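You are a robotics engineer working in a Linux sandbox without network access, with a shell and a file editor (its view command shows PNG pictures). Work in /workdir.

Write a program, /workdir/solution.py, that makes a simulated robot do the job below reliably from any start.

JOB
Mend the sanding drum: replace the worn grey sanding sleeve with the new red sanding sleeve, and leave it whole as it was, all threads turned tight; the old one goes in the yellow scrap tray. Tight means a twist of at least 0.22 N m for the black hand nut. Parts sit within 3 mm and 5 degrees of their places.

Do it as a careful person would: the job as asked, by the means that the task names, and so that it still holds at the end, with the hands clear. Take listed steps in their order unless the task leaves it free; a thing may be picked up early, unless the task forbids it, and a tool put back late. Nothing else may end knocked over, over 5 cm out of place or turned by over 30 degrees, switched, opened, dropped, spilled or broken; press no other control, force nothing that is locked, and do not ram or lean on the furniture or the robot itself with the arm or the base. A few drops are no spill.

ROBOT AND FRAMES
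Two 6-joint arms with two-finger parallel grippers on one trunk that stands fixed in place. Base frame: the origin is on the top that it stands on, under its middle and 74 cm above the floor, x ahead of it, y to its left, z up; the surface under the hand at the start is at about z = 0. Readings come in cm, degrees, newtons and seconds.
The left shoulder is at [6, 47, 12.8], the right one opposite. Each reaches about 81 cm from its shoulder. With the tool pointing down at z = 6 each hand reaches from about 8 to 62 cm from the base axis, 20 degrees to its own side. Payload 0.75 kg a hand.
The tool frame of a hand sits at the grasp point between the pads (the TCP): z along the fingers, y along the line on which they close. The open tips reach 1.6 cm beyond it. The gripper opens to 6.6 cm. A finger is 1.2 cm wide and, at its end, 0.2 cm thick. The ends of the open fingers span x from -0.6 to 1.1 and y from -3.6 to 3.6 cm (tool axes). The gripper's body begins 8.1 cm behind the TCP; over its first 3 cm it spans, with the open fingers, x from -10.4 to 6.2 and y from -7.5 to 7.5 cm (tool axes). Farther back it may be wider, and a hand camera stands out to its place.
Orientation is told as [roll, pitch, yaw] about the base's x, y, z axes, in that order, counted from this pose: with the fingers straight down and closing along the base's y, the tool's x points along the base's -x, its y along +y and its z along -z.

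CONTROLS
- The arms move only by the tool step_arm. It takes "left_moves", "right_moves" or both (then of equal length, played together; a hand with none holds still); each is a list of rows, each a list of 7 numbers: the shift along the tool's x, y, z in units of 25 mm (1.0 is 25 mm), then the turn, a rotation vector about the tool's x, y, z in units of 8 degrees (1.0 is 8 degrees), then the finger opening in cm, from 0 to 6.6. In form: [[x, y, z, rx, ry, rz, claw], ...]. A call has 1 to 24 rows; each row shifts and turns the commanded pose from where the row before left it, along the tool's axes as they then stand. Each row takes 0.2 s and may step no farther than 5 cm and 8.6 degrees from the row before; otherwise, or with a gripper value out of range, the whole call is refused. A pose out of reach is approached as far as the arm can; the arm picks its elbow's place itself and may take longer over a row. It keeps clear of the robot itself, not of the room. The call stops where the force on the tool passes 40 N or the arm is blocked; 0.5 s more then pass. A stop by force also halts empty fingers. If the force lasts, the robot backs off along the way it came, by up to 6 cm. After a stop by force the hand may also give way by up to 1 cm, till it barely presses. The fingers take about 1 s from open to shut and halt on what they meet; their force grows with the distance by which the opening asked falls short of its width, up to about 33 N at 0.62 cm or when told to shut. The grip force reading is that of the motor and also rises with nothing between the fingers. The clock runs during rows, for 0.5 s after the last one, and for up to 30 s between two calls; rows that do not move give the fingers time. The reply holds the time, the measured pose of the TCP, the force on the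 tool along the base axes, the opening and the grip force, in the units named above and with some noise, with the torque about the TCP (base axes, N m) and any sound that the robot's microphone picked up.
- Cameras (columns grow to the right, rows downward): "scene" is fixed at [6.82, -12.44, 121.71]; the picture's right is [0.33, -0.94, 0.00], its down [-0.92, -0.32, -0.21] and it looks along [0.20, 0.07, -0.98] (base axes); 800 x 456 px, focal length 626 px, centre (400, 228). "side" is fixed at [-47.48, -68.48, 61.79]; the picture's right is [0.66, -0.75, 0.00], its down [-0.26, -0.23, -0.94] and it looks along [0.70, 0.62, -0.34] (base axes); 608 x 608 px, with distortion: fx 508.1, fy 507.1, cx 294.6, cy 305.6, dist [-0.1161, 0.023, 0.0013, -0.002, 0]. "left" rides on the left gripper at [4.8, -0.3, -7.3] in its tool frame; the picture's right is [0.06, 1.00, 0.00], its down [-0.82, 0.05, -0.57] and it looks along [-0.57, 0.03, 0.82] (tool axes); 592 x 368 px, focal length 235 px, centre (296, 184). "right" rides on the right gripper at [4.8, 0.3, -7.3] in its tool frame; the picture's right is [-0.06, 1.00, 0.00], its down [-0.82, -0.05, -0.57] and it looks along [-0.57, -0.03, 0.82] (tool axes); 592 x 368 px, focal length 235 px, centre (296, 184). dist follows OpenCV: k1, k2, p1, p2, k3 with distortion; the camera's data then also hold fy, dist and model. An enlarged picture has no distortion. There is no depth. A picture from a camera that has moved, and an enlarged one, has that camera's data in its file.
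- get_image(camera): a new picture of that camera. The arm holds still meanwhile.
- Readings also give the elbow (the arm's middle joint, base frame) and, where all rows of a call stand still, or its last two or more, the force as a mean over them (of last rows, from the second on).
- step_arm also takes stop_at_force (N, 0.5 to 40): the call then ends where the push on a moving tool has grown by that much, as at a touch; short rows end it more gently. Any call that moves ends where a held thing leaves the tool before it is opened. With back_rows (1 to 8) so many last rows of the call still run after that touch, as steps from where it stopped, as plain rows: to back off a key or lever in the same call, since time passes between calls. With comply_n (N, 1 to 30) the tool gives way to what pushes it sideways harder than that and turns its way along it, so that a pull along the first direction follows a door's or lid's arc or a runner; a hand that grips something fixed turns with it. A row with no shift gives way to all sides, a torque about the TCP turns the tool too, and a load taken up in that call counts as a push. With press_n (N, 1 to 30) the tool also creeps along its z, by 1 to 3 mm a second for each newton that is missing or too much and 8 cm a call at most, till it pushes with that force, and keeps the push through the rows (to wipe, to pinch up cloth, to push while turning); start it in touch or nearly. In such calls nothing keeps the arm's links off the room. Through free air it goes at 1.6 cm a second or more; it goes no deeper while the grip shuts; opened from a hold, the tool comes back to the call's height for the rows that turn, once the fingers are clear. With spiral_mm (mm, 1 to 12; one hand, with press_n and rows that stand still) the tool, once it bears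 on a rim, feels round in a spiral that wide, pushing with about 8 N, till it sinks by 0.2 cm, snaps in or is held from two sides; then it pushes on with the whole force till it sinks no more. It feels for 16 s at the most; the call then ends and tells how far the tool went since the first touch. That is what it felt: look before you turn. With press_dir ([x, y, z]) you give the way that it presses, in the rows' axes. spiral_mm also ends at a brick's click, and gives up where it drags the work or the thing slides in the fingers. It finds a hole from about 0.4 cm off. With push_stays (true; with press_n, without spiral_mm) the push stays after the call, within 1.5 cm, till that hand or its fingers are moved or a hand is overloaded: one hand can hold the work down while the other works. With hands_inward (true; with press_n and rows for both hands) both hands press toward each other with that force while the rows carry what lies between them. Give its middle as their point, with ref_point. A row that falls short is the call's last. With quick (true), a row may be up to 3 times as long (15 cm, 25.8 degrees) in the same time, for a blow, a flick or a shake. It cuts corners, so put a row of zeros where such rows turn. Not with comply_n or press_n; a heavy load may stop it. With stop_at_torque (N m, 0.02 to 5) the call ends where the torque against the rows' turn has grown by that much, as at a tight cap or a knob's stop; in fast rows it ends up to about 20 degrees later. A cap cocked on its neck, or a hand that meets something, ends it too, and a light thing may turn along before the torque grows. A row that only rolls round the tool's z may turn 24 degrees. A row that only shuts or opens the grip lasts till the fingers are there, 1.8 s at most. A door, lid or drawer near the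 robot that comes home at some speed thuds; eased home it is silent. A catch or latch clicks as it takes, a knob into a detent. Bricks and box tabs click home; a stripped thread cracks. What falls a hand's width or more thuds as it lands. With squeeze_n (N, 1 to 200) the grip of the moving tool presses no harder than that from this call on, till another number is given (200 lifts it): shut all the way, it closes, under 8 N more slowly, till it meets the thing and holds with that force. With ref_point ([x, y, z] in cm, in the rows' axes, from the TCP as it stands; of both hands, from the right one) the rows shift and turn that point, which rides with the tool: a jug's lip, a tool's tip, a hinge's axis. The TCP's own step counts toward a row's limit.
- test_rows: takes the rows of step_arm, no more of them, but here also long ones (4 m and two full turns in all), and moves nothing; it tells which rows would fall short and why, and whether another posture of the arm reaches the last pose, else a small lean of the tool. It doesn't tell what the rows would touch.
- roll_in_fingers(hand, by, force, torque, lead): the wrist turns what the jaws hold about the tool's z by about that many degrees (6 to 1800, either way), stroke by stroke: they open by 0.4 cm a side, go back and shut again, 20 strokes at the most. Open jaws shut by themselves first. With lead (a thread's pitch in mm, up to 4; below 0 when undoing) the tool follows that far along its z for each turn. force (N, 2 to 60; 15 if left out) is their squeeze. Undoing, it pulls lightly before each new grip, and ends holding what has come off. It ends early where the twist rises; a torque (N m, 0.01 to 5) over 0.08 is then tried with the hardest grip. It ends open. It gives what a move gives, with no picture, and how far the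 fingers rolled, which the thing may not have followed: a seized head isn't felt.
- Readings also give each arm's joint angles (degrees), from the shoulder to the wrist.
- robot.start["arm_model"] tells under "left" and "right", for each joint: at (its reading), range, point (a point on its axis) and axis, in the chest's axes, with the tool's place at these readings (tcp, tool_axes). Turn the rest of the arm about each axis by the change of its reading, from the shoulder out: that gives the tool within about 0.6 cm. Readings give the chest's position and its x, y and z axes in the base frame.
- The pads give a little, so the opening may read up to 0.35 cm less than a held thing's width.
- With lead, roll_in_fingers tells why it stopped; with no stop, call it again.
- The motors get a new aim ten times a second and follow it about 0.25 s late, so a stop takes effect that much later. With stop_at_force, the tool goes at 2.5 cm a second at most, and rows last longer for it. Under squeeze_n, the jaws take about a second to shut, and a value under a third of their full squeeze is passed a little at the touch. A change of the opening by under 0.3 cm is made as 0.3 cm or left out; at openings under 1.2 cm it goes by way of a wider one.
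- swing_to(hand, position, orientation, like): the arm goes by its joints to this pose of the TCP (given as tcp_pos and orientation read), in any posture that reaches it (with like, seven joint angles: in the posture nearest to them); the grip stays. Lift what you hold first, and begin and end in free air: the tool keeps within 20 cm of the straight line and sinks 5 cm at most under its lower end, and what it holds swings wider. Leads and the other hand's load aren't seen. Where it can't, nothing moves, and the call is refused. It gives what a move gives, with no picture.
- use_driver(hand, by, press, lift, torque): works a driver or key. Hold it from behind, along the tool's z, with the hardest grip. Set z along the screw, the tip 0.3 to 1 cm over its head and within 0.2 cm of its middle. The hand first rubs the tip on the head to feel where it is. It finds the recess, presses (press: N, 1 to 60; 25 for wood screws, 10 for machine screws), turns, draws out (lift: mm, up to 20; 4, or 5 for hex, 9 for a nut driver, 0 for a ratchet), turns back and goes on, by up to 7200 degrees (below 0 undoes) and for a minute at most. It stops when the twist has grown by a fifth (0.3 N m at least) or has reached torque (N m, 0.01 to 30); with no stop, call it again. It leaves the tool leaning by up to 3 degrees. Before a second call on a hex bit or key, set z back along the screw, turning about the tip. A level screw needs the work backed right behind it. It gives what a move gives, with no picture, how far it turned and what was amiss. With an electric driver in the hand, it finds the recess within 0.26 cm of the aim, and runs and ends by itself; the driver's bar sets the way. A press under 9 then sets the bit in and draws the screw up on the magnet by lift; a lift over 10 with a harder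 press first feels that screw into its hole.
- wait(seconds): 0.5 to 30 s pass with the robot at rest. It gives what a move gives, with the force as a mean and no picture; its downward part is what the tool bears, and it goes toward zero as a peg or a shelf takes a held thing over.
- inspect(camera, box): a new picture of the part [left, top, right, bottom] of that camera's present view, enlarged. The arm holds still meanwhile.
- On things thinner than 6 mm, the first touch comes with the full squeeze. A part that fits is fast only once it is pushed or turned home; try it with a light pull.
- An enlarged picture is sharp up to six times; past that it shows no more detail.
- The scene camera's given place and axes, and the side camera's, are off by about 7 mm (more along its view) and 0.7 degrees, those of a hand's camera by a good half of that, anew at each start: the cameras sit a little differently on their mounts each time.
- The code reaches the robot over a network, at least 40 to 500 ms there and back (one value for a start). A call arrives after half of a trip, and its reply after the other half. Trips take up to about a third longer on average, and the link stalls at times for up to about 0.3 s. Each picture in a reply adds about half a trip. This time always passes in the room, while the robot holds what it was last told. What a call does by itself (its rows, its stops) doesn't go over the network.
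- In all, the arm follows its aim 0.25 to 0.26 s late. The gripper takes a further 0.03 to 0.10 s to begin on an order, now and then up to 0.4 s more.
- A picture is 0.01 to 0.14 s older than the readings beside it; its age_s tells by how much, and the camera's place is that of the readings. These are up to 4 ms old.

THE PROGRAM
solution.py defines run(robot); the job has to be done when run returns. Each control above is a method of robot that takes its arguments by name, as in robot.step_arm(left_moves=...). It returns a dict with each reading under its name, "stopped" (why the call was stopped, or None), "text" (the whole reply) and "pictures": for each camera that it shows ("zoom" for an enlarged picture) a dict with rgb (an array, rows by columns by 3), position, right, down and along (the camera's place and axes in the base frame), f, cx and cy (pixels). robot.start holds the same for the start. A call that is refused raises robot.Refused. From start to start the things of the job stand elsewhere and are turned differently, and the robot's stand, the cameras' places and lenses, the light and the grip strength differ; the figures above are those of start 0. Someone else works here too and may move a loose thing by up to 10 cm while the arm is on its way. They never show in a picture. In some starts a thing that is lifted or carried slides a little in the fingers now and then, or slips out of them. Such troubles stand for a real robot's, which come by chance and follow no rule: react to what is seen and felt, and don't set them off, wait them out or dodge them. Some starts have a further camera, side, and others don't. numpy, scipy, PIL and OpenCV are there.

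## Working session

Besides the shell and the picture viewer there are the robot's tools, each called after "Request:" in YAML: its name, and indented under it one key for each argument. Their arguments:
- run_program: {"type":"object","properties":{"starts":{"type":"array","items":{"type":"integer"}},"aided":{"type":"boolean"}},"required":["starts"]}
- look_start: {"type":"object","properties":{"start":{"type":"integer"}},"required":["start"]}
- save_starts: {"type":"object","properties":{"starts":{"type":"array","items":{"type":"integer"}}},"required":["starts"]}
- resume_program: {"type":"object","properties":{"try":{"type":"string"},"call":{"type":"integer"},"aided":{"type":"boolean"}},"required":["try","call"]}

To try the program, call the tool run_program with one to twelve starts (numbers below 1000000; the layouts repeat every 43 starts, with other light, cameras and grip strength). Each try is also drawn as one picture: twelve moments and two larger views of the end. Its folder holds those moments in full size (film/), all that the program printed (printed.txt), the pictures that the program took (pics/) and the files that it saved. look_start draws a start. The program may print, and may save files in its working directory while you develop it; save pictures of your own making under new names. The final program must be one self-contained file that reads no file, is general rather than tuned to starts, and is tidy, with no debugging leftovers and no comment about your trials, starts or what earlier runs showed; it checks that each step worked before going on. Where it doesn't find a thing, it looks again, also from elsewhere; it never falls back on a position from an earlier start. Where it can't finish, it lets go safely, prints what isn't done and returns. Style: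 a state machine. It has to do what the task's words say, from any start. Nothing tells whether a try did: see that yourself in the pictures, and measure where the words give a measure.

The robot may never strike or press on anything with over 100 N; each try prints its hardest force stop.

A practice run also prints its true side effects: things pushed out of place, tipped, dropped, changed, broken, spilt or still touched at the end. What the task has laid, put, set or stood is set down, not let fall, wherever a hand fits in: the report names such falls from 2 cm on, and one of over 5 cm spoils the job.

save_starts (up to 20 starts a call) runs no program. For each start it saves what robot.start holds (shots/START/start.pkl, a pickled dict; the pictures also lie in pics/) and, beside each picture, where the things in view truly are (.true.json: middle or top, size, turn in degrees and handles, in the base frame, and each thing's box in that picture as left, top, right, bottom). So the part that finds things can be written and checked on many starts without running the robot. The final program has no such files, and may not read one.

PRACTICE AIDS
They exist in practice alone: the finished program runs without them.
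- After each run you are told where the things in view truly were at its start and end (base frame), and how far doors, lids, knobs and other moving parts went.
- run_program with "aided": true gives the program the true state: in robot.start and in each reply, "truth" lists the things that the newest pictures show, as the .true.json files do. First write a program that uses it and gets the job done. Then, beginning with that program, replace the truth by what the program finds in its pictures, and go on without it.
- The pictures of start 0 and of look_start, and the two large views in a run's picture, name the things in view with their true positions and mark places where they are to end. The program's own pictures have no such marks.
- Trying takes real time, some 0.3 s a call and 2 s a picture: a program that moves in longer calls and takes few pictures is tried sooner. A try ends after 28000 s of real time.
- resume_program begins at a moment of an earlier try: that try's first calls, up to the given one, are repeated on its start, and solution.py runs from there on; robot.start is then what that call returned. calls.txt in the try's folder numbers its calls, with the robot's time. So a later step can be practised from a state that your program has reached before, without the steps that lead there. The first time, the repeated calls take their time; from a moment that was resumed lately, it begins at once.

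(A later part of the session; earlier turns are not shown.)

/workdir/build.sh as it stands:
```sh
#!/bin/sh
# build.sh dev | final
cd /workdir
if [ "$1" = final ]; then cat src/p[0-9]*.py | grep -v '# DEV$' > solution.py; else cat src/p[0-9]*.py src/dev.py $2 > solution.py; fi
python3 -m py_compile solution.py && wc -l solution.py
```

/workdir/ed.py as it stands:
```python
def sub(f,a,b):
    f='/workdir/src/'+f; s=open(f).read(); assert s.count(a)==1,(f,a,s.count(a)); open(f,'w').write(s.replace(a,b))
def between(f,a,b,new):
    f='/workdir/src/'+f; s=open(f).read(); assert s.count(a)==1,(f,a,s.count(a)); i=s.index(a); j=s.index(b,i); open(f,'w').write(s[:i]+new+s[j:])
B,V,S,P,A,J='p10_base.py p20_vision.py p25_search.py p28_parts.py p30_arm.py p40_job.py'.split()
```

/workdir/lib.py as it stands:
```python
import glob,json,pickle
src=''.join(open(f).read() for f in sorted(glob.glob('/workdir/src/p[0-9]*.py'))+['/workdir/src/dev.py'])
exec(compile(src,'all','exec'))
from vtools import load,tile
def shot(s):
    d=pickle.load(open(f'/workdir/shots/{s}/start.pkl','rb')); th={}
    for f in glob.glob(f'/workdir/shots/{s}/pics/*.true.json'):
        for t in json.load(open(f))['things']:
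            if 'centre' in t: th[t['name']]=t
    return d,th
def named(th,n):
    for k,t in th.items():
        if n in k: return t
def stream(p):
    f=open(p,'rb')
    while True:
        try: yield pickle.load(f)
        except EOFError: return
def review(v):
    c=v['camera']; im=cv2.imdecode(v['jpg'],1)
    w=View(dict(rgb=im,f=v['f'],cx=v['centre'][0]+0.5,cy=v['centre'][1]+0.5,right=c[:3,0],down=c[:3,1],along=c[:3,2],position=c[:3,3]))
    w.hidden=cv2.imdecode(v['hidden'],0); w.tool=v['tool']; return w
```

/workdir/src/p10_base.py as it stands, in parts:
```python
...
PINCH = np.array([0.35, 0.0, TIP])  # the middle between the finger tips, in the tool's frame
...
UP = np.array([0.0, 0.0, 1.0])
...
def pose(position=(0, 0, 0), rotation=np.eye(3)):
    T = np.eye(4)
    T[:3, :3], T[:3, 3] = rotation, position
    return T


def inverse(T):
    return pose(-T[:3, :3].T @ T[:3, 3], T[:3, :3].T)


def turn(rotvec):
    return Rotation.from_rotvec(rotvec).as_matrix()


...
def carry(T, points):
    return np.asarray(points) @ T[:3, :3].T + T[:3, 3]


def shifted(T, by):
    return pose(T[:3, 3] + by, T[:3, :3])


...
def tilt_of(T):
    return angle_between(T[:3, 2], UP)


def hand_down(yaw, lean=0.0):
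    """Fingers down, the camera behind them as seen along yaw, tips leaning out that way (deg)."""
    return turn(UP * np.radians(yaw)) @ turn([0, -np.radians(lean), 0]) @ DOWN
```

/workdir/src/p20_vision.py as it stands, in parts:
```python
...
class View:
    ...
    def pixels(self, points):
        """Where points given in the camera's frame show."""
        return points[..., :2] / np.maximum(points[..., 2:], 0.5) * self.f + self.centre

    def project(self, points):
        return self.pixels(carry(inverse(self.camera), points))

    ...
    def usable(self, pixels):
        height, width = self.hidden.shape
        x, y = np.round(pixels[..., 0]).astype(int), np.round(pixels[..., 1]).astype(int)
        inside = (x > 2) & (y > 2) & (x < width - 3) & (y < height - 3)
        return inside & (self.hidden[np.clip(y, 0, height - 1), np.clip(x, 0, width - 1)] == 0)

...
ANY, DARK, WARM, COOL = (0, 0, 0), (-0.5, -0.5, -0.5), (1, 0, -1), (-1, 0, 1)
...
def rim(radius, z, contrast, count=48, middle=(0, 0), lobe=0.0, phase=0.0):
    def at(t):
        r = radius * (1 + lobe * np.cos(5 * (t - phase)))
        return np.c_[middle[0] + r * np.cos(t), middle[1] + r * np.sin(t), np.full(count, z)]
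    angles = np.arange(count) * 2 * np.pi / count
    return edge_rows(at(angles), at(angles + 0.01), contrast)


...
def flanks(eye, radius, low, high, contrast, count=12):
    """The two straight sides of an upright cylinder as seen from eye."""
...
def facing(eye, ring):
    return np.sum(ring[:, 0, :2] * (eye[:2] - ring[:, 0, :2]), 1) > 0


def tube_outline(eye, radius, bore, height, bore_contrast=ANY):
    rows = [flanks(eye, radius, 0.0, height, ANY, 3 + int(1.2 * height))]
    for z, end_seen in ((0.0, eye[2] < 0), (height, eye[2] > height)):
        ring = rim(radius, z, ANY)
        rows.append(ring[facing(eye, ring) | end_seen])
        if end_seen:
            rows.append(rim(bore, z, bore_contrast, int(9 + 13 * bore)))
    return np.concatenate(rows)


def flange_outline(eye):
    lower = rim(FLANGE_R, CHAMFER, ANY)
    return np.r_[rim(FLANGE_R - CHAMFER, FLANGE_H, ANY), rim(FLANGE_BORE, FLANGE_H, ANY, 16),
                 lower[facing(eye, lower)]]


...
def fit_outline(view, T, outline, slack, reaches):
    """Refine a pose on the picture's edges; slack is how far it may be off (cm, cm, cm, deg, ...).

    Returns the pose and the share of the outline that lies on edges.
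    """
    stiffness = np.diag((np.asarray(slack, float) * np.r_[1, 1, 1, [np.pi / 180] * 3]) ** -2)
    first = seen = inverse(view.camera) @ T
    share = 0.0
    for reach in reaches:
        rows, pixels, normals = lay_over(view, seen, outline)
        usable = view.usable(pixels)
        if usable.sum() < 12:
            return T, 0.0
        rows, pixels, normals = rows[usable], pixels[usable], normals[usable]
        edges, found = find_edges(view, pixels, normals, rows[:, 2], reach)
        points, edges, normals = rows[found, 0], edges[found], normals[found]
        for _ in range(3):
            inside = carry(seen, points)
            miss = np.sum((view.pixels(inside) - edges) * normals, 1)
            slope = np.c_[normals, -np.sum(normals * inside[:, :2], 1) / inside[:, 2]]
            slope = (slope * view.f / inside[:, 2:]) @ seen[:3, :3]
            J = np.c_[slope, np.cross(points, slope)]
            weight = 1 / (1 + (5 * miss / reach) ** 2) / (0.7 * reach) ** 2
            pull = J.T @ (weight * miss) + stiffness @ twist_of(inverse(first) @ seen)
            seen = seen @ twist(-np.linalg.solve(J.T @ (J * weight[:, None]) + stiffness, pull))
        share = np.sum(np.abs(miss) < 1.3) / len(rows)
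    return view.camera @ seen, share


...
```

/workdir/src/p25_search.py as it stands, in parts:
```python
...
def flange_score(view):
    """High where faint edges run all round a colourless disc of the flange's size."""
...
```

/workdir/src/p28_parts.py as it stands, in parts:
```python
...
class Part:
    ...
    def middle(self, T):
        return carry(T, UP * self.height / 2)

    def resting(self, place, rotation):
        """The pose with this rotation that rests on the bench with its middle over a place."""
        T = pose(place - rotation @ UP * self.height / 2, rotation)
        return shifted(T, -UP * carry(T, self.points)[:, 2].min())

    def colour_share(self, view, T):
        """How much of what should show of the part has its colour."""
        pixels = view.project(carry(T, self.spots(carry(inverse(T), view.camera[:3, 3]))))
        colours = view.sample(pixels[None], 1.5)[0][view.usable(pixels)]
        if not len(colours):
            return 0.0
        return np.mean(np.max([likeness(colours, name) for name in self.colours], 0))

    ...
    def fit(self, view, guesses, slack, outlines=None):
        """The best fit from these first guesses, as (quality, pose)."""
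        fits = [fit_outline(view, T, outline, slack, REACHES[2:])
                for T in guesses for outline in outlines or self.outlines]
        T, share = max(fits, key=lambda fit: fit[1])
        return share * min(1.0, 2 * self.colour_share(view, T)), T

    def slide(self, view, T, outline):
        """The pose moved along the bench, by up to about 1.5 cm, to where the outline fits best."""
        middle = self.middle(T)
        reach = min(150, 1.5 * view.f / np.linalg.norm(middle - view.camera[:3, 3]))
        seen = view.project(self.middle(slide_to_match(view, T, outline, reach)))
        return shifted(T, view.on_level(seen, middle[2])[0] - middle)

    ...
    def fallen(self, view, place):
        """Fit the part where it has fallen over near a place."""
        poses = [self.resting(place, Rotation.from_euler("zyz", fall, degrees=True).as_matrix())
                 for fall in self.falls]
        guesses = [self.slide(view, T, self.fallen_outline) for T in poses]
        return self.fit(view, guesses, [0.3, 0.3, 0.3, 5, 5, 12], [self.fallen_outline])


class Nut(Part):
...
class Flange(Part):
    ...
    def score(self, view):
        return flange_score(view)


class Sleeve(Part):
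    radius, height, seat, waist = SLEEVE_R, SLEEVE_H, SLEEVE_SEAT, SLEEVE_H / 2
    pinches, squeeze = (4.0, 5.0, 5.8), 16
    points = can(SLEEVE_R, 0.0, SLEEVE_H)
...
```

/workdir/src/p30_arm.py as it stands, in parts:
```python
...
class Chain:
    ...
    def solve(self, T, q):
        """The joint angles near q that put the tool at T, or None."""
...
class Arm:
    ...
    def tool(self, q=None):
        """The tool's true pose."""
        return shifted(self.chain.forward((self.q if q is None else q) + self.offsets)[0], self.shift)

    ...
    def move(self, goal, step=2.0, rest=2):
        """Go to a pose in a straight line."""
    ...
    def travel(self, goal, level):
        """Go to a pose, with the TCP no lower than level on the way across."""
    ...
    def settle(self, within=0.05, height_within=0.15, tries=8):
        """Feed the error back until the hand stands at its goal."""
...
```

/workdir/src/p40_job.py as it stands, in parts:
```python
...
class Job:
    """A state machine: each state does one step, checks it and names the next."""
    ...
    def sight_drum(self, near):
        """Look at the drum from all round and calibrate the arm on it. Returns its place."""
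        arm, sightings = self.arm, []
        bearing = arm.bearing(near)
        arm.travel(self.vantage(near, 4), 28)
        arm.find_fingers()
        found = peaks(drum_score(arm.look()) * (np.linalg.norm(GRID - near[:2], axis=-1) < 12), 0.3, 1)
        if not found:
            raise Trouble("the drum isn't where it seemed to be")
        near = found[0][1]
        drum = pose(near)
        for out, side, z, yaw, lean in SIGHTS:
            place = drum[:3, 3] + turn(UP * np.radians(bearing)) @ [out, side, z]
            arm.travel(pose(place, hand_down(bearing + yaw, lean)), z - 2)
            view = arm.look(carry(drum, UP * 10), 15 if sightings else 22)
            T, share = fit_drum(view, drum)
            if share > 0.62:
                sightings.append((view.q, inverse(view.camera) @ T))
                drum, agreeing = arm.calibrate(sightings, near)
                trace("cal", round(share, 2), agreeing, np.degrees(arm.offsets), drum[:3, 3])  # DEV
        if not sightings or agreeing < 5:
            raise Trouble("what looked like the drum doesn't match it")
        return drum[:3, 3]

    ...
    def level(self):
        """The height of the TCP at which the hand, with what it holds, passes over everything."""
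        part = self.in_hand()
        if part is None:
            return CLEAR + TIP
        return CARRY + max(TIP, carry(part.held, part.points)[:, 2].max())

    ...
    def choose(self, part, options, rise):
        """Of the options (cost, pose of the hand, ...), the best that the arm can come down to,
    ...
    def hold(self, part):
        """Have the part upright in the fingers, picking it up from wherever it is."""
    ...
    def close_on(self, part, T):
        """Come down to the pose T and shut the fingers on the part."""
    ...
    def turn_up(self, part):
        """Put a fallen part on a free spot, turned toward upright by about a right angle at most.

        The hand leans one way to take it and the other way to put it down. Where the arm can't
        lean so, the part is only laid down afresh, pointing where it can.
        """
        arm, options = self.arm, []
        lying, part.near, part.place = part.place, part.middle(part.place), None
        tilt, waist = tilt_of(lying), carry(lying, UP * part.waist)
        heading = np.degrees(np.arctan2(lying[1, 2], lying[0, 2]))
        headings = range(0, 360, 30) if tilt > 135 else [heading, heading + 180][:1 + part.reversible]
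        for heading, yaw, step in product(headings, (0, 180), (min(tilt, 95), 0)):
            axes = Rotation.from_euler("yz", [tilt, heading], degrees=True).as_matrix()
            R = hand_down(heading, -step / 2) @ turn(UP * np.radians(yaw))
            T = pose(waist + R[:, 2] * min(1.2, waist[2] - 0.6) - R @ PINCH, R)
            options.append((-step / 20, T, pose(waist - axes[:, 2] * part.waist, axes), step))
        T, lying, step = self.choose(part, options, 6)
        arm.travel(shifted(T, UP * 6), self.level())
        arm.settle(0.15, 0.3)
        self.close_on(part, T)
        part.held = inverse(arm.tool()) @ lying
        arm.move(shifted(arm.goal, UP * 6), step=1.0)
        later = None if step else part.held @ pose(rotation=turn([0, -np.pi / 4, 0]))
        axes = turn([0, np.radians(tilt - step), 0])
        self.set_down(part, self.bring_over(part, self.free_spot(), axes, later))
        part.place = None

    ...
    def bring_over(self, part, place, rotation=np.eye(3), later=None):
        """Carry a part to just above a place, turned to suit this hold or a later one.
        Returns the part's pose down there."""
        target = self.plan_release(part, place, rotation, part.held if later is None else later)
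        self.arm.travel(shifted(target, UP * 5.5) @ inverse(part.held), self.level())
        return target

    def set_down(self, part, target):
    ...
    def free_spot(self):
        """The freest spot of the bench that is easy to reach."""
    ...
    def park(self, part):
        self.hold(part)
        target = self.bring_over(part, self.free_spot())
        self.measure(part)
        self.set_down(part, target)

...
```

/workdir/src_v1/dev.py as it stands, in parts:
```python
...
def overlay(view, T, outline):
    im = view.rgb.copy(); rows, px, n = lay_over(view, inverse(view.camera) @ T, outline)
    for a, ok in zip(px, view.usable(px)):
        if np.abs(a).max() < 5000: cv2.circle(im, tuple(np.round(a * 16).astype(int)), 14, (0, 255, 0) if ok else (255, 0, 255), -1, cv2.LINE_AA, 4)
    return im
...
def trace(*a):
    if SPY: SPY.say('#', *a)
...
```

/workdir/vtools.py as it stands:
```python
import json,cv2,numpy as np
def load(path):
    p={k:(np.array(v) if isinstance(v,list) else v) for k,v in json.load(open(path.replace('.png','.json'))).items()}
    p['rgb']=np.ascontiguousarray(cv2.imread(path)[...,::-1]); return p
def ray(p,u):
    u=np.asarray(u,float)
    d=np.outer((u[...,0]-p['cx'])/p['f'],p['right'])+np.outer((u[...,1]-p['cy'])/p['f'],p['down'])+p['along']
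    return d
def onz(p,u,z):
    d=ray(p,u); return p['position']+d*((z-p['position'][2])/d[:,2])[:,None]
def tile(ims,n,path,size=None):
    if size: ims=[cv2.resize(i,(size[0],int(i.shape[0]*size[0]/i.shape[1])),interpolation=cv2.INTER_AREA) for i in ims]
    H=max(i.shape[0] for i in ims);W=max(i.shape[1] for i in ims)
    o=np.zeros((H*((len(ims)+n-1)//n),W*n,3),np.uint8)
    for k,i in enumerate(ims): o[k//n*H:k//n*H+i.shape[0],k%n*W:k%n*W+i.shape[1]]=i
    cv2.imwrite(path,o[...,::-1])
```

View /workdir/viz/a.png

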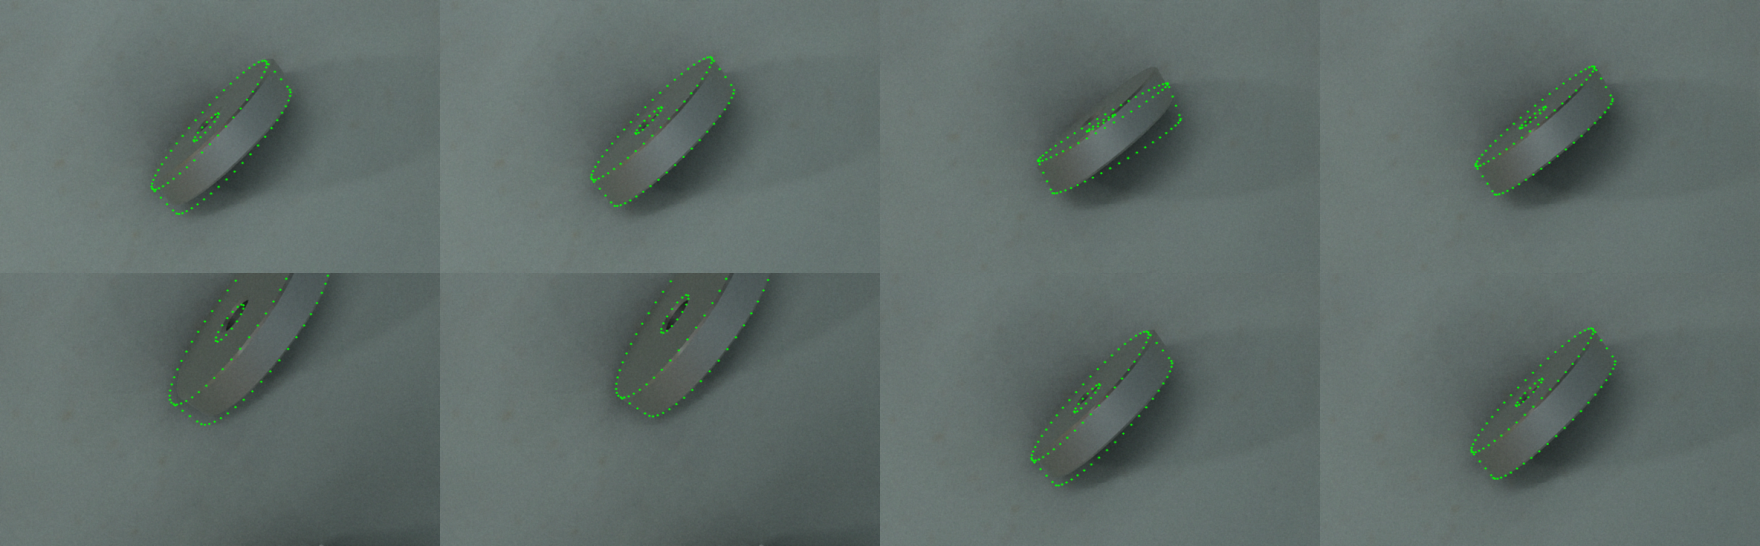

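```bash
cd /workdir && python3 - <<'E'
from ed import *
between(P,'    def fallen(self, view, place):','class Nut(Part)','''    def fallen(self, view, place):
        """Fit the part where it has fallen over near a place. Its shadow may draw a fit aside,
        so the best one is begun again from all round."""
        poses = [self.resting(place, Rotation.from_euler("zyz", fall, degrees=True).as_matrix())
                 for fall in self.falls]
        guesses = [self.slide(view, T, self.fallen_outline) for T in poses]
        best = self.fit(view, guesses, [0.3, 0.3, 0.3, 5, 5, 12], [self.fallen_outline])
        for _ in range(2):
            guesses = [self.resting(self.middle(best[1]) + [x, y, 0], turn(UP * yaw) @ best[1][:3, :3])
                       for x, y, yaw in product((-0.5, 0, 0.5), (-0.5, 0, 0.5), (-0.2, 0, 0.2))]
            again = self.fit(view, guesses, [0.3, 0.3, 0.3, 5, 5, 12], [self.fallen_outline])
            best = max(best, again, key=lambda fit: fit[0])
        return best


''')
E
cat > t_rim.py <<'E'
from lib import *
import time
vs=[v for v in stream('runs/022_start102/views.pkl') if v['n']>=294 and v['tag'].startswith('sight')]
P=Flange(); ims=[]
for v in vs:
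    w=review(v); mid=P.middle(v['T']); t=time.time()
    q,T=P.fallen(w,mid); shown=np.mean(w.usable(w.project(carry(T,P.points))))
    print(v['n'],round(q,2),P.middle(T).round(1),round(tilt_of(T)),round(shown,2),round(time.time()-t,1), end=' | ')
    if q>0.45: ims.append(overlay(w,T,P.fallen_outline))
tile(ims,4,'viz/a.png',(440,0))
E
python3 t_rim.py
```

```text
294 0.26 [29.4 47.3  2.5] 89 1.0 0.6 | 295 0.73 [55.4 37.3  2.6] 92 1.0 0.6 | 296 0.33 [50.1 40.   2.6] 85 1.0 0.5 | 297 0.74 [46.4 37.4  2.6] 93 1.0 0.5 | 300 0.62 [28.4 47.5  2.4] 90 1.0 0.5 | 301 0.69 [43.1 37.1  2.5] 95 1.0 0.5 | 302 0.33 [49.7 38.6  2.6] 85 1.0 0.5 | 303 0.74 [54.9 35.9  2.5] 95 1.0 0.5 | 306 0.74 [28.4 47.4  2.3] 89 0.69 0.5 | 307 0.19 [41.1 46.6  2.6] 88 1.0 0.5 | 308 0.61 [45.7 26.6  2.4] 95 1.0 0.5 | 309 0.34 [38.  25.5  2.6] 79 1.0 0.5 | 312 0.74 [46.5 38.   2.5] 90 1.0 0.5 | 313 0.26 [43.2 30.1  2.5] 86 1.0 0.5 | 314 0.72 [54.1 38.6  2.5] 90 1.0 0.5 | 315 0.61 [50.9 33.5  2.5] 80 1.0 0.5 | 319 0.15 [42.2 47.2  2.5] 91 1.0 0.6 | 320 0.18 [44.4 40.8  2.5] 89 1.0 0.6 | 321 0.59 [45.9 32.1  2.5] 89 1.0 0.5 | 322 0.2 [30.6 25.1  2.5] 90 1.0 0.5 | 325 0.14 [42.4 34.8  2.5] 90 0.96 0.5 | 326 0.18 [44.  28.4  2.5] 89 1.0 0.5 | 327 0.73 [41.  21.2  2.5] 93 1.0 0.5 | 328 0.34 [47.8 30.6  2.5] 87 1.0 0.5 | 331 0.69 [40.7 22.2  2.6] 94 1.0 0.6 | 332 0.25 [30.6 22.5  2.4] 94 1.0 0.5 | 333 0.14 [47.5 26.9  2.5] 90 1.0 0.6 | 334 0.17 [33.3 32.1  2.6] 85 1.0 0.5 | 337 0.31 [38.4 24.2  2.6] 86 1.0 0.6 | 338 0.75 [58.4 18.7  2.4] 90 1.0 0.6 | 339 0.16 [45.5 28.4  2.6] 91 1.0 0.6 | 340 0.55 [56.  18.6  2.5] 89 1.0 0.6 | 343 0.34 [38.3  8.   2.5] 93 1.0 0.5 | 344 0.6 [60.8  8.6  2.6] 93 0.72 0.5 | 345 0.08 [22.5 12.4  2.5] 93 1.0 0.5 | 352 0.58 [28.4 47.5  2.4] 90 1.0 0.5 | 353 0.75 [55.2 37.3  2.5]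 92 1.0 0.6 | 354 0.32 [49.9 40.1  2.6] 85 1.0 0.5 | 355 0.68 [43.1 37.5  2.5] 92 1.0 0.5 | 358 0.47 [30.  47.6  2.6] 81 1.0 0.5 | 359 0.38 [42.4 44.1  2.5] 89 1.0 0.5 | 360 0.46 [50.7 40.8  2.5] 91 1.0 0.5 | 361 0.75 [45.9 36.8  2.6] 95 1.0 0.5 | 364 0.68 [28.4 47.5  2.4] 89 0.68 0.5 | 365 0.23 [43.5 48.3  2.5] 86 1.0 0.5 | 366 0.37 [35.8 22.9  2.5] 88 1.0 0.5 | 367 0.67 [58.7 24.6  2.5] 97 1.0 0.5 | 370 0.71 [47.  38.   2.5] 90 1.0 0.5 | 371 0.34 [43.3 29.7  2.5] 85 1.0 0.5 | 372 0.74 [42.7 37.7  2.5] 90 1.0 0.5 | 373 0.69 [45.8 48.   2.6] 82 1.0 0.5 | 377 0.18 [44.3 40.8  2.4] 91 1.0 0.5 | 378 0.17 [42.  47.   2.5] 90 1.0 0.5 | 379 0.26 [26.6 25.3  2.5] 90 1.0 0.5 | 380 0.16 [43.5 35.7  2.5] 89 1.0 0.5 | 383 0.21 [41.2 34.4  2.5] 88 0.79 0.5 | 384 0.14 [44.  28.4  2.6] 88 1.0 0.5 | 385 0.24 [46.5 31.   2.5] 93 1.0 0.5 | 386 0.27 [29.5 10.5  2.6] 89 1.0 0.5 | 389 0.64 [39.5 22.3  2.6] 94 1.0 0.5 | 390 0.46 [32.3 21.   2.5] 92 1.0 0.5 | 391 0.2 [34.6 29.8  2.6] 90 1.0 0.5 | 392 0.27 [ 8.1 15.4  2.4] 93 1.0 0.5 | 395 0.29 [37.9 23.6  2.5] 83 1.0 0.5 | 396 0.74 [58.2 18.9  2.5] 90 1.0 0.5 | 397 0.56 [56.3 18.8  2.6] 90 1.0 0.5 | 398 0.23 [54.8 25.7  2.6] 93 1.0 0.5 | 401 0.6 [60.5  9.8  2.5] 93 0.56 0.5 | 408 0.61 [28.4 47.4  2.5] 89 1.0 0.5 | 409 0.68 [43.2 37.5  2.5] 92 1.0 0.5 | 410 0.36 [50.5 39.2  2.5] 87 1.0 0.5 | 411 0.73 [55.5 37.3  2.4] 92 1.0 0.6 | 414 0.48 [29.4 48.8  2.6] 81 1.0 0.5 | 415 0.71 [42.1 36.2  2.6] 95 1.0 0.5 | 416 0.72 [54.6 36.1  2.6] 95 1.0 0.5 | 417 0.54 [50.8 40.8  2.5] 91 1.0 0.5 | 420 0.64 [28.4 47.5  2.3] 89 0.69 0.5 | 421 0.29 [41.4 46.6  2.6] 90 1.0 0.5 | 422 0.68 [57.7 23.7  2.6] 97 1.0 0.5 | 423 0.0 [24.8 25.6  2.4] 96 1.0 0.5 | 426 0.69 [46.3 38.2  2.5] 90 1.0 0.5 | 427 0.3 [43.2 30.4  2.5] 94 1.0 0.5 | 428 0.71 [53.8 38.6  2.5] 90 1.0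 0.5 | 429 0.73 [46.1 48.   2.6] 84 1.0 0.5 | 433 0.21 [43.  40.5  2.5] 90 1.0 0.6 | 434 0.15 [43.1 46.8  2.5] 91 1.0 0.5 | 435 0.6 [46.2 32.1  2.6] 89 1.0 0.5 | 436 0.22 [52.1 42.5  2.4] 91 1.0 0.6 | 439 0.16 [42.2 34.7  2.5] 89 0.92 0.5 | 440 0.54 [44.  28.6  2.6] 85 1.0 0.5 | 441 0.2 [46.7 30.9  2.6] 89 1.0 0.5 | 442 0.73 [41.  21.4  2.5] 92 1.0 0.5 | 445 0.19 [34.5 26.2  2.5] 91 1.0 0.5 | 446 0.64 [39.4 22.5  2.7] 93 1.0 0.5 | 447 0.21 [39.4 34.6  2.5] 91 1.0 0.6 | 448 0.14 [47.3 26.7  2.8] 92 1.0 0.5 | 451 0.29 [38.7 24.2  2.5] 84 1.0 0.5 | 452 0.16 [45.5 28.5  2.5] 91 1.0 0.5 | 453 0.43 [55.3 18.6  2.6] 90 1.0 0.5 | 454 0.28 [35.7 22.   2.5] 90 1.0 0.5 | 457 0.43 [57.6  8.6  2.5] 93 1.0 0.5 | 458 0.25 [45.4 14.1  2.5] 94 1.0 0.5 | 465 0.33 [29.5 47.4  2.5] 90 1.0 0.5 | 466 0.68 [44.  37.4  2.5] 92 1.0 0.5 | 467 0.39 [50.5 39.3  2.5] 88 1.0 0.5 | 468 0.71 [55.4 36.4  2.6] 92 1.0 0.6 | 471 0.3 [29.6 47.5  2.5] 92 1.0 0.5 | 472 0.48 [50.7 40.8  2.6] 91 1.0 0.5 | 473 0.4 [42.1 44.1  2.5] 89 1.0 0.5 | 474 0.72 [52.4 36.2  2.5] 95 1.0 0.6 | 477 0.7 [28.4 47.4  2.4] 89 0.65 0.5 | 478 0.48 [33.9 21.9  2.5] 92 1.0 0.5 | 479 0.21 [41.3 46.1  2.6] 85 1.0 0.5 | 480 0.68 [58.4 24.9  2.3] 96 1.0 0.5 | 483 0.69 [46.5 38.   2.5] 90 1.0 0.5 | 484 0.73 [43.1 36.7  2.5] 90 1.0 0.5 | 485 0.72 [53.7 38.7  2.5] 90 1.0 0.5 | 486 0.55 [52.1 31.4  2.6] 80 1.0 0.5 | 490 0.21 [42.6 40.4  2.6] 87 1.0 0.6 | 491 0.59 [46.8 32.2  2.6] 89 1.0 0.6 | 492 0.46 [29.3 21.3  2.5] 91 1.0 0.5 | 493 0.27 [36.1 31.9  2.4] 89 1.0 0.5 | 496 0.18 [41.2 34.4  2.5] 88 0.72 0.5 | 497 0.21 [47.2 29.7  2.5] 88 1.0 0.5 | 498 0.33 [35.6 20.9  2.5] 93 1.0 0.5 | 499 0.73 [52.4 29.9  2.5] 86 1.0 0.5 | 502 0.61 [39.9 22.4  2.6] 93 1.0 0.6 | 503 0.24 [36.2 31.1  2.5] 92 1.0 0.5 | 504 0.24 [30.1 20.7  2.5] 91 0.8 0.5 | 505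 0.31 [40.  34.4  2.5] 87 1.0 0.5 | 508 0.28 [37.8 25.1  2.5] 95 0.83 0.5 | 509 0.55 [55.9 18.6  2.5] 89 1.0 0.5 | 510 0.28 [57.5 21.4  2.6] 84 1.0 0.5 | 511 0.29 [36.5 22.1  2.5] 92 1.0 0.5 | 514 0.36 [58.2  9.   2.5] 93 0.88 0.5 | 515 0.26 [38.2  7.6  2.6] 95 1.0 0.5 | 516 0.33 [47.7 16.4  2.5] 86 1.0 0.6 | 523 0.29 [29.3 48.   2.6] 92 1.0 0.5 | 524 0.68 [43.2 37.5  2.5] 92 1.0 0.5 | 525 0.77 [55.2 37.4  2.5] 92 1.0 0.6 | 526 0.32 [49.8 40.1  2.6] 85 1.0 0.5 | 529 0.51 [29.4 48.8  2.6] 81 1.0 0.5 | 530 0.13 [28.8 28.   2.5] 93 1.0 0.5 | 531 0.18 [41.2 45.9  2.5] 92 1.0 0.5 | 532 0.77 [46.7 36.7  2.4] 95 1.0 0.5 | 535 0.7 [28.4 47.4  2.4] 89 0.62 0.5 | 536 0.19 [41.4 46.6  2.6] 87 1.0 0.5 | 537 0.67 [58.1 24.9  2.5] 94 1.0 0.5 | 538 0.39 [35.4 20.6  2.6] 90 1.0 0.5 | 541 0.23 [43.6 29.9  2.5] 88 1.0 0.5 | 542 0.73 [47.5 38.1  2.5] 90 1.0 0.5 | 543 0.6 [50.9 33.4  2.5] 80 1.0 0.5 | 544 0.69 [54.6 38.2  2.5] 91 1.0 0.5 | 548 0.23 [42.9 40.4  2.5] 89 1.0 0.5 | 549 0.17 [42.  47.   2.5] 90 1.0 0.5 | 550 0.68 [44.3 37.6  2.6] 85 1.0 0.5 | 551 0.31 [25.3 26.8  2.5] 96 1.0 0.5 | 554 0.17 [42.2 34.7  2.5] 89 0.9 0.5 | 555 0.48 [43.3 28.4  2.5] 84 1.0 0.5 | 556 0.25 [49.4 23.5  2.5] 91 1.0 0.5 | 557 0.27 [47.2 30.9  2.5] 87 1.0 0.5 | 560 0.25 [35.3 25.5  2.5] 92 1.0 0.5 | 561 0.65 [39.9 22.3  2.6] 94 1.0 0.6 | 562 0.13 [46.4 26.1  2.5] 90 1.0 0.5 | 563 0.22 [35.5 30.4  2.4] 91 1.0 0.5 | 566 0.33 [38.7 24.2  2.5] 86 1.0 0.5 | 567 0.54 [55.4 18.5  2.5] 90 1.0 0.6 | 568 0.23 [52.5 26.9  2.6] 93 1.0 0.5 | 569 0.19 [44.  25.3  2.6] 87 1.0 0.5 | 572 0.49 [60.   8.6  2.7] 93 0.69 0.5 | 
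```

View /workdir/viz/a.png

```text
read_image /workdir/viz/a.png failed: ret.returncode=1, ret.stderr=b'convert: the picture is 1760x5460 pixels; each side may be at most 4096\n'
```

```bash
cd /workdir && python3 - <<'E'
from ed import *
between(P,'    def fallen(self, view, place):','class Nut(Part)','''    def starts(self, view, T):
        """From where to begin a fit of the part, fallen to about the pose T."""
        return [self.slide(view, T, self.fallen_outline)]

    def fallen(self, view, place):
        """Fit the part where it has fallen over near a place."""
        poses = [self.resting(place, Rotation.from_euler("zyz", fall, degrees=True).as_matrix())
                 for fall in self.falls]
        guesses = [guess for T in poses for guess in self.starts(view, T)]
        return self.fit(view, guesses, [0.3, 0.3, 0.3, 5, 5, 12], [self.fallen_outline])


''')
sub(P,'''        return flange_score(view)
''','''        return flange_score(view)

    def starts(self, view, T):
        """On its rim it shows less clearly than its shadow, so it is sought all round."""
        return [shifted(T, [x, y, 0]) for x, y in product(np.linspace(-1, 1, 5), repeat=2)]
''')
sub(V,'''        rows, pixels, normals = rows[usable], pixels[usable], normals[usable]
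''','''        rows, pixels, normals = rows[usable], pixels[usable], normals[usable]
        ways = normals.T @ normals + 1e-6 * np.eye(2)
''')
sub(V,'''        share = np.sum(np.abs(miss) < 1.3) / len(rows)
''','''        hits = normals[np.abs(miss) < 1.3]
        worst = np.linalg.eigvals(np.linalg.solve(ways, hits.T @ hits)).real.min()
        share = min(len(hits) / len(rows), 1.6 * worst)
''')
sub(V,'''    Returns the pose and the share of the outline that lies on edges.
''','''    Returns the pose and the share of the outline that lies on edges, or less where those
    edges all run one way.
''')
E
cat > t_rim.py <<'E'
from lib import *
import time
from multiprocessing import Pool
cv2.setNumThreads(1)
vs=[v for v in stream('runs/022_start102/views.pkl') if v['n']>=294 and v['tag'].startswith('sight')]
P=Flange()
def one(v):
    w=review(v); mid=P.middle(v['T']); t=time.time()
    q,T=P.fallen(w,mid); shown=np.mean(w.usable(w.project(carry(T,P.points))))
    return v['n'],round(float(q),2),P.middle(T).round(1).tolist(),round(float(shown),2),np.linalg.norm(mid[:2]-[28.2,47.3])<2.5,round(time.time()-t,1)
r=Pool(4).map(one,vs)
print([a[:4] for a in r if a[4]]); print([a[:4] for a in sorted(r,key=lambda a:-a[1]) if not a[4]][:10], np.mean([a[5] for a in r]))
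E
nproc; time python3 t_rim.py
```

```text
2
[(294, 0.6, [28.4, 47.4, 2.5], 1.0), (300, 0.63, [28.4, 47.5, 2.4], 1.0), (306, 0.51, [28.4, 47.4, 2.4], 0.69), (352, 0.61, [28.4, 47.4, 2.4], 1.0), (358, 0.63, [28.4, 47.4, 2.5], 1.0), (364, 0.62, [28.4, 47.5, 2.3], 0.68), (408, 0.6, [28.4, 47.4, 2.4], 1.0), (414, 0.66, [28.4, 47.5, 2.4], 1.0), (420, 0.52, [28.4, 47.4, 2.5], 0.69), (465, 0.59, [28.4, 47.4, 2.4], 1.0), (471, 0.55, [28.4, 47.5, 2.5], 1.0), (477, 0.68, [28.4, 47.5, 2.4], 0.65), (523, 0.59, [28.4, 47.5, 2.4], 1.0), (529, 0.66, [28.4, 47.5, 2.5], 1.0), (535, 0.66, [28.4, 47.5, 2.3], 0.62)]
[(510, 0.73, [58.3, 19.0, 2.3], 1.0), (480, 0.66, [58.2, 25.0, 2.4], 1.0), (483, 0.63, [46.1, 40.1, 2.5], 1.0), (542, 0.63, [46.1, 40.0, 2.6], 1.0), (401, 0.62, [60.7, 8.6, 2.6], 0.66), (422, 0.62, [58.2, 24.8, 2.4], 1.0), (426, 0.62, [46.0, 40.1, 2.5], 1.0), (312, 0.6, [46.1, 40.1, 2.6], 1.0), (367, 0.59, [58.2, 25.0, 2.4], 1.0), (396, 0.59, [58.3, 19.0, 2.3], 1.0)] 5.377058823529412
real	3m56.009s
user	7m47.035s
sys	0m0.348s
```

```bash
cd /workdir && cat > t_rim2.py <<'E'
from lib import *
vs=[v for v in stream('runs/022_start102/views.pkl') if v['n'] in (510,480,483,401,367,396,294,358) and v['tag'].startswith('sight')]
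P=Flange(); ims=[]
for v in vs:
    w=review(v); q,T=P.fallen(w,P.middle(v['T'])); ims.append(overlay(w,T,P.fallen_outline)); print(v['n'],round(q,2),P.colour_share(w,T))
tile(ims,4,'viz/a.png',(440,0))
E
python3 t_rim2.py
```

```text
294 0.6 0.999233
358 0.63 0.9992679
367 0.59 1.0
396 0.59 0.99999976
401 0.62 0.8853251
480 0.66 1.0
483 0.63 1.0
510 0.73 0.9999997
```

View /workdir/viz/a.png

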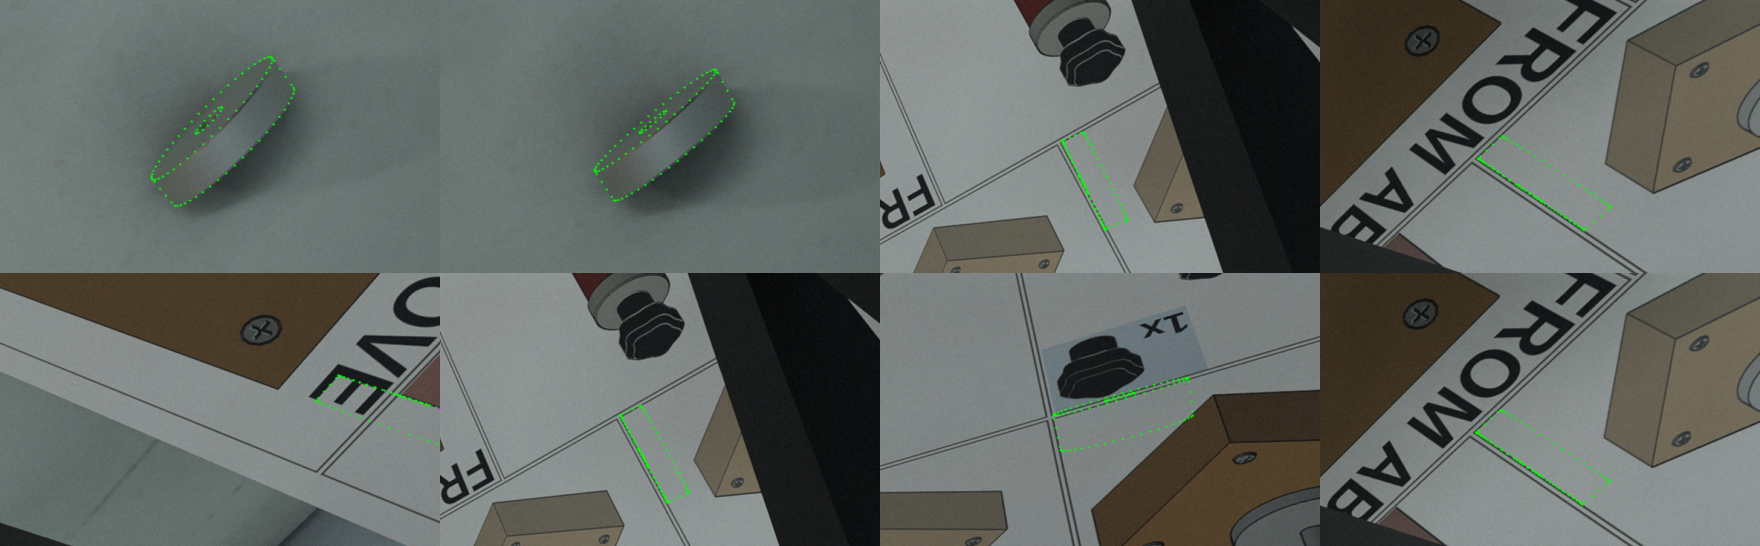

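```bash
cd /workdir && python3 - <<'E'
from ed import *
sub(V,'''        ways = normals.T @ normals + 1e-6 * np.eye(2)
''','')
between(V,'        hits = normals[np.abs(miss) < 1.3]','    return view.camera @ seen, share','''        share = np.sum(np.abs(miss) < 1.3) / len(rows)
''')
sub(V,'''    Returns the pose and the share of the outline that lies on edges, or less where those
    edges all run one way.
''','''    Returns the pose and the share of the outline that lies on edges.
''')
between(V,'def tube_outline','def flange_outline','''def tube_outline(eye, radius, bore, height, bore_contrast=ANY):
    """A tube's skyline, and the rims of an end that is seen at more than a glance."""
    rows = [flanks(eye, radius, 0.0, height, ANY, 7 + int(0.7 * height))]
    for z, beyond in ((0.0, -eye[2]), (height, eye[2] - height)):
        ring = rim(radius, z, ANY)
        if beyond > 0.1 * np.linalg.norm(eye):
            rows += [ring, rim(bore, z, bore_contrast, int(9 + 13 * bore))]
        else:
            rows.append(ring[facing(eye, ring) ^ (beyond > 0)])
    return np.concatenate(rows)


''')
E
sed -i 's/^vs=.*/vs=[v for v in stream("runs\/022_start102\/views.pkl") if 294<=v["n"]<=430 and v["tag"].startswith("sight")]/; s/Pool(4)/Pool(2)/' t_rim.py; time python3 t_rim.py
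```

```text
[(294, 0.6, [28.4, 47.4, 2.5], 1.0), (300, 0.58, [28.4, 47.5, 2.5], 1.0), (306, 0.68, [28.4, 47.4, 2.4], 0.69), (352, 0.57, [28.4, 47.5, 2.5], 1.0), (358, 0.63, [28.4, 47.4, 2.6], 1.0), (364, 0.67, [28.4, 47.4, 2.4], 0.69), (408, 0.55, [28.4, 47.4, 2.5], 1.0), (414, 0.59, [28.4, 47.4, 2.6], 1.0), (420, 0.6, [28.4, 47.4, 2.5], 0.69)]
[(370, 0.58, [44.8, 39.8, 2.5], 1.0), (426, 0.55, [44.7, 39.8, 2.5], 1.0), (312, 0.52, [46.2, 39.9, 2.5], 1.0), (327, 0.52, [41.0, 21.3, 2.5], 1.0), (353, 0.5, [55.2, 37.7, 2.6], 1.0), (401, 0.49, [60.7, 8.6, 2.6], 0.67), (411, 0.48, [55.7, 37.6, 2.4], 1.0), (416, 0.45, [54.9, 36.3, 2.5], 1.0), (340, 0.44, [55.2, 18.5, 2.5], 1.0), (297, 0.43, [46.3, 37.7, 2.5], 1.0)] 2.454761904761905
real	1m47.482s
user	3m26.334s
sys	0m0.131s
```

```bash
cd /workdir && python3 - <<'E'
from ed import *
sub(J,'min(1.2, waist[2] - 0.6)','min(1.2, waist[2] - 0.6, part.waist - 0.4)')
sub(J,'''        arm, sightings = self.arm, []
''','''        arm, sightings, agreeing = self.arm, [], 0
''')
sub(J,'if not sightings or agreeing < 5:','if agreeing < 5:')
E
cat > src/dev_rim.py <<'E'

_park = Job.park_flange
def park_flange(self):
    nxt = _park(self)
    arm, part = self.arm, self.flange
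    place = part.place[:3, 3]
    options = []
    for heading, yaw in product(range(0, 360, 30), (0, 180)):
        R = hand_down(heading, 45) @ turn(UP * np.radians(yaw))
        options.append((0, pose(place + UP * 0.5 - R @ PINCH, R), heading))
    T, heading = self.choose(part, options, 6)
    arm.travel(shifted(T, UP * 6), self.level()); arm.settle(0.15, 0.3)
    self.close_on(part, T)
    part.held = inverse(arm.tool()) @ pose(place, turn(UP * np.radians(heading)))
    arm.move(shifted(arm.goal, UP * 6), step=1.0)
    self.set_down(part, self.bring_over(part, self.free_spot(), turn([0, np.pi / 2, 0])))
    part.place = None
    trace("TROUBLE stood on rim")
    self.hold(part)
    self.park(part)
    return nxt
Job.park_flange = park_flange
E
./build.sh dev src/dev_rim.py
```

```text
1572 solution.py
```

Request:
run_program:
  starts: [110,102]
  aided: true

```text
start 110: the program ran to its end; ended at 940 s after 537 calls; force stops 0; side effects: none; picture: runs/024_start110/film.png
truly, at the start (base frame, cm): new red sanding sleeve middle [43.7, 3.1, 3.8], turned -166.0 degrees; aluminium drum flange middle [35.8, 19.7, 12.7], turned -90.0 degrees; black hand nut middle [35.8, 19.7, 15.0], turned -90.0 degrees; worn grey sanding sleeve middle [35.8, 19.7, 8.4], turned -90.0 degrees; yellow scrap tray top [30.8, 39.3, 0.4], turned -80.0 degrees; yellow scrap tray middle [30.8, 39.3, 1.8], turned -80.0 degrees; leaflet middle [55.8, 34.8, 13.3], turned -93.0 degrees; leaflet middle [59.2, -39.8, 13.3], turned -90.0 degrees; cork backing block middle [26.8, -16.8, 1.5], turned -90.0 degrees
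truly, at the end (base frame, cm): new red sanding sleeve middle [35.9, 19.7, 8.3], turned -159.0 degrees; aluminium drum flange middle [35.8, 19.6, 12.7], turned -128.0 degrees; black hand nut middle [35.8, 19.7, 14.9], turned 146.0 degrees; worn grey sanding sleeve middle [30.9, 39.2, 4.2], turned -64.0 degrees; yellow scrap tray top [30.9, 39.3, 0.4], turned -80.0 degrees; yellow scrap tray middle [30.9, 39.3, 1.8], turned -80.0 degrees; leaflet middle [55.8, 34.8, 13.3], turned -93.0 degrees; leaflet middle [59.2, -39.8, 13.3], turned -90.0 degrees; cork backing block middle [26.8, -16.8, 1.5], turned -90.0 degrees
fit_flange: the flange isn't as it was
The drum has its new sleeve, the nut is tight and the old sleeve is in the tray.

start 102: the program ran to its end; ended at 1739 s after 967 calls; force stops 0; side effects: none; picture: runs/024_start102/film.png
truly, at the start (base frame, cm): new red sanding sleeve middle [16.5, 7.5, 3.8], turned -155.0 degrees; aluminium drum flange middle [30.8, 14.7, 12.7], turned -90.0 degrees; black hand nut middle [30.8, 14.7, 15.0], turned -90.0 degrees; worn grey sanding sleeve middle [30.8, 14.7, 8.4], turned -90.0 degrees; yellow scrap tray top [17.7, 27.7, 0.4], turned -104.0 degrees; leaflet middle [47.4, 27.3, 13.3], turned -87.0 degrees; leaflet middle [54.2, -44.8, 13.3], turned -90.0 degrees; yellow scrap tray middle [17.7, 27.7, 1.8], turned -104.0 degrees; cork backing block middle [21.8, -21.8, 1.5], turned -90.0 degrees; turned cherry bowl middle [34.8, -16.3, 2.8], turned -90.0 degrees
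truly, at the end (base frame, cm): new red sanding sleeve middle [30.9, 14.7, 8.3], turned -128.0 degrees; aluminium drum flange middle [30.9, 14.7, 12.7], turned -16.0 degrees; black hand nut middle [30.8, 14.7, 14.9], turned 134.0 degrees; worn grey sanding sleeve middle [18.6, 26.6, 4.2], turned -103.0 degrees; yellow scrap tray top [17.7, 27.7, 0.4], turned -104.0 degrees; yellow scrap tray middle [17.7, 27.7, 1.8], turned -104.0 degrees; leaflet middle [54.2, -44.8, 13.3], turned -90.0 degrees; leaflet middle [47.8, 27.2, 13.3], turned -88.0 degrees; cork backing block middle [21.8, -21.8, 1.5], turned -90.0 degrees; turned cherry bowl middle [34.8, -16.3, 2.8], turned -90.0 degrees
park_flange: the arm stopped: stopped in row 7 (left hand): the held thing left the tool; the commanded pose is now the measured one
park_flange: the arm stopped: stopped in row 9 (left hand): the held thing left the tool; the commanded pose is now the measured one
park_flange: the arm stopped: stopped in row 4 (left hand): the held thing left the tool; the commanded pose is now the measured one
The drum has its new sleeve, the nut is tight and the old sleeve is in the tray.
```

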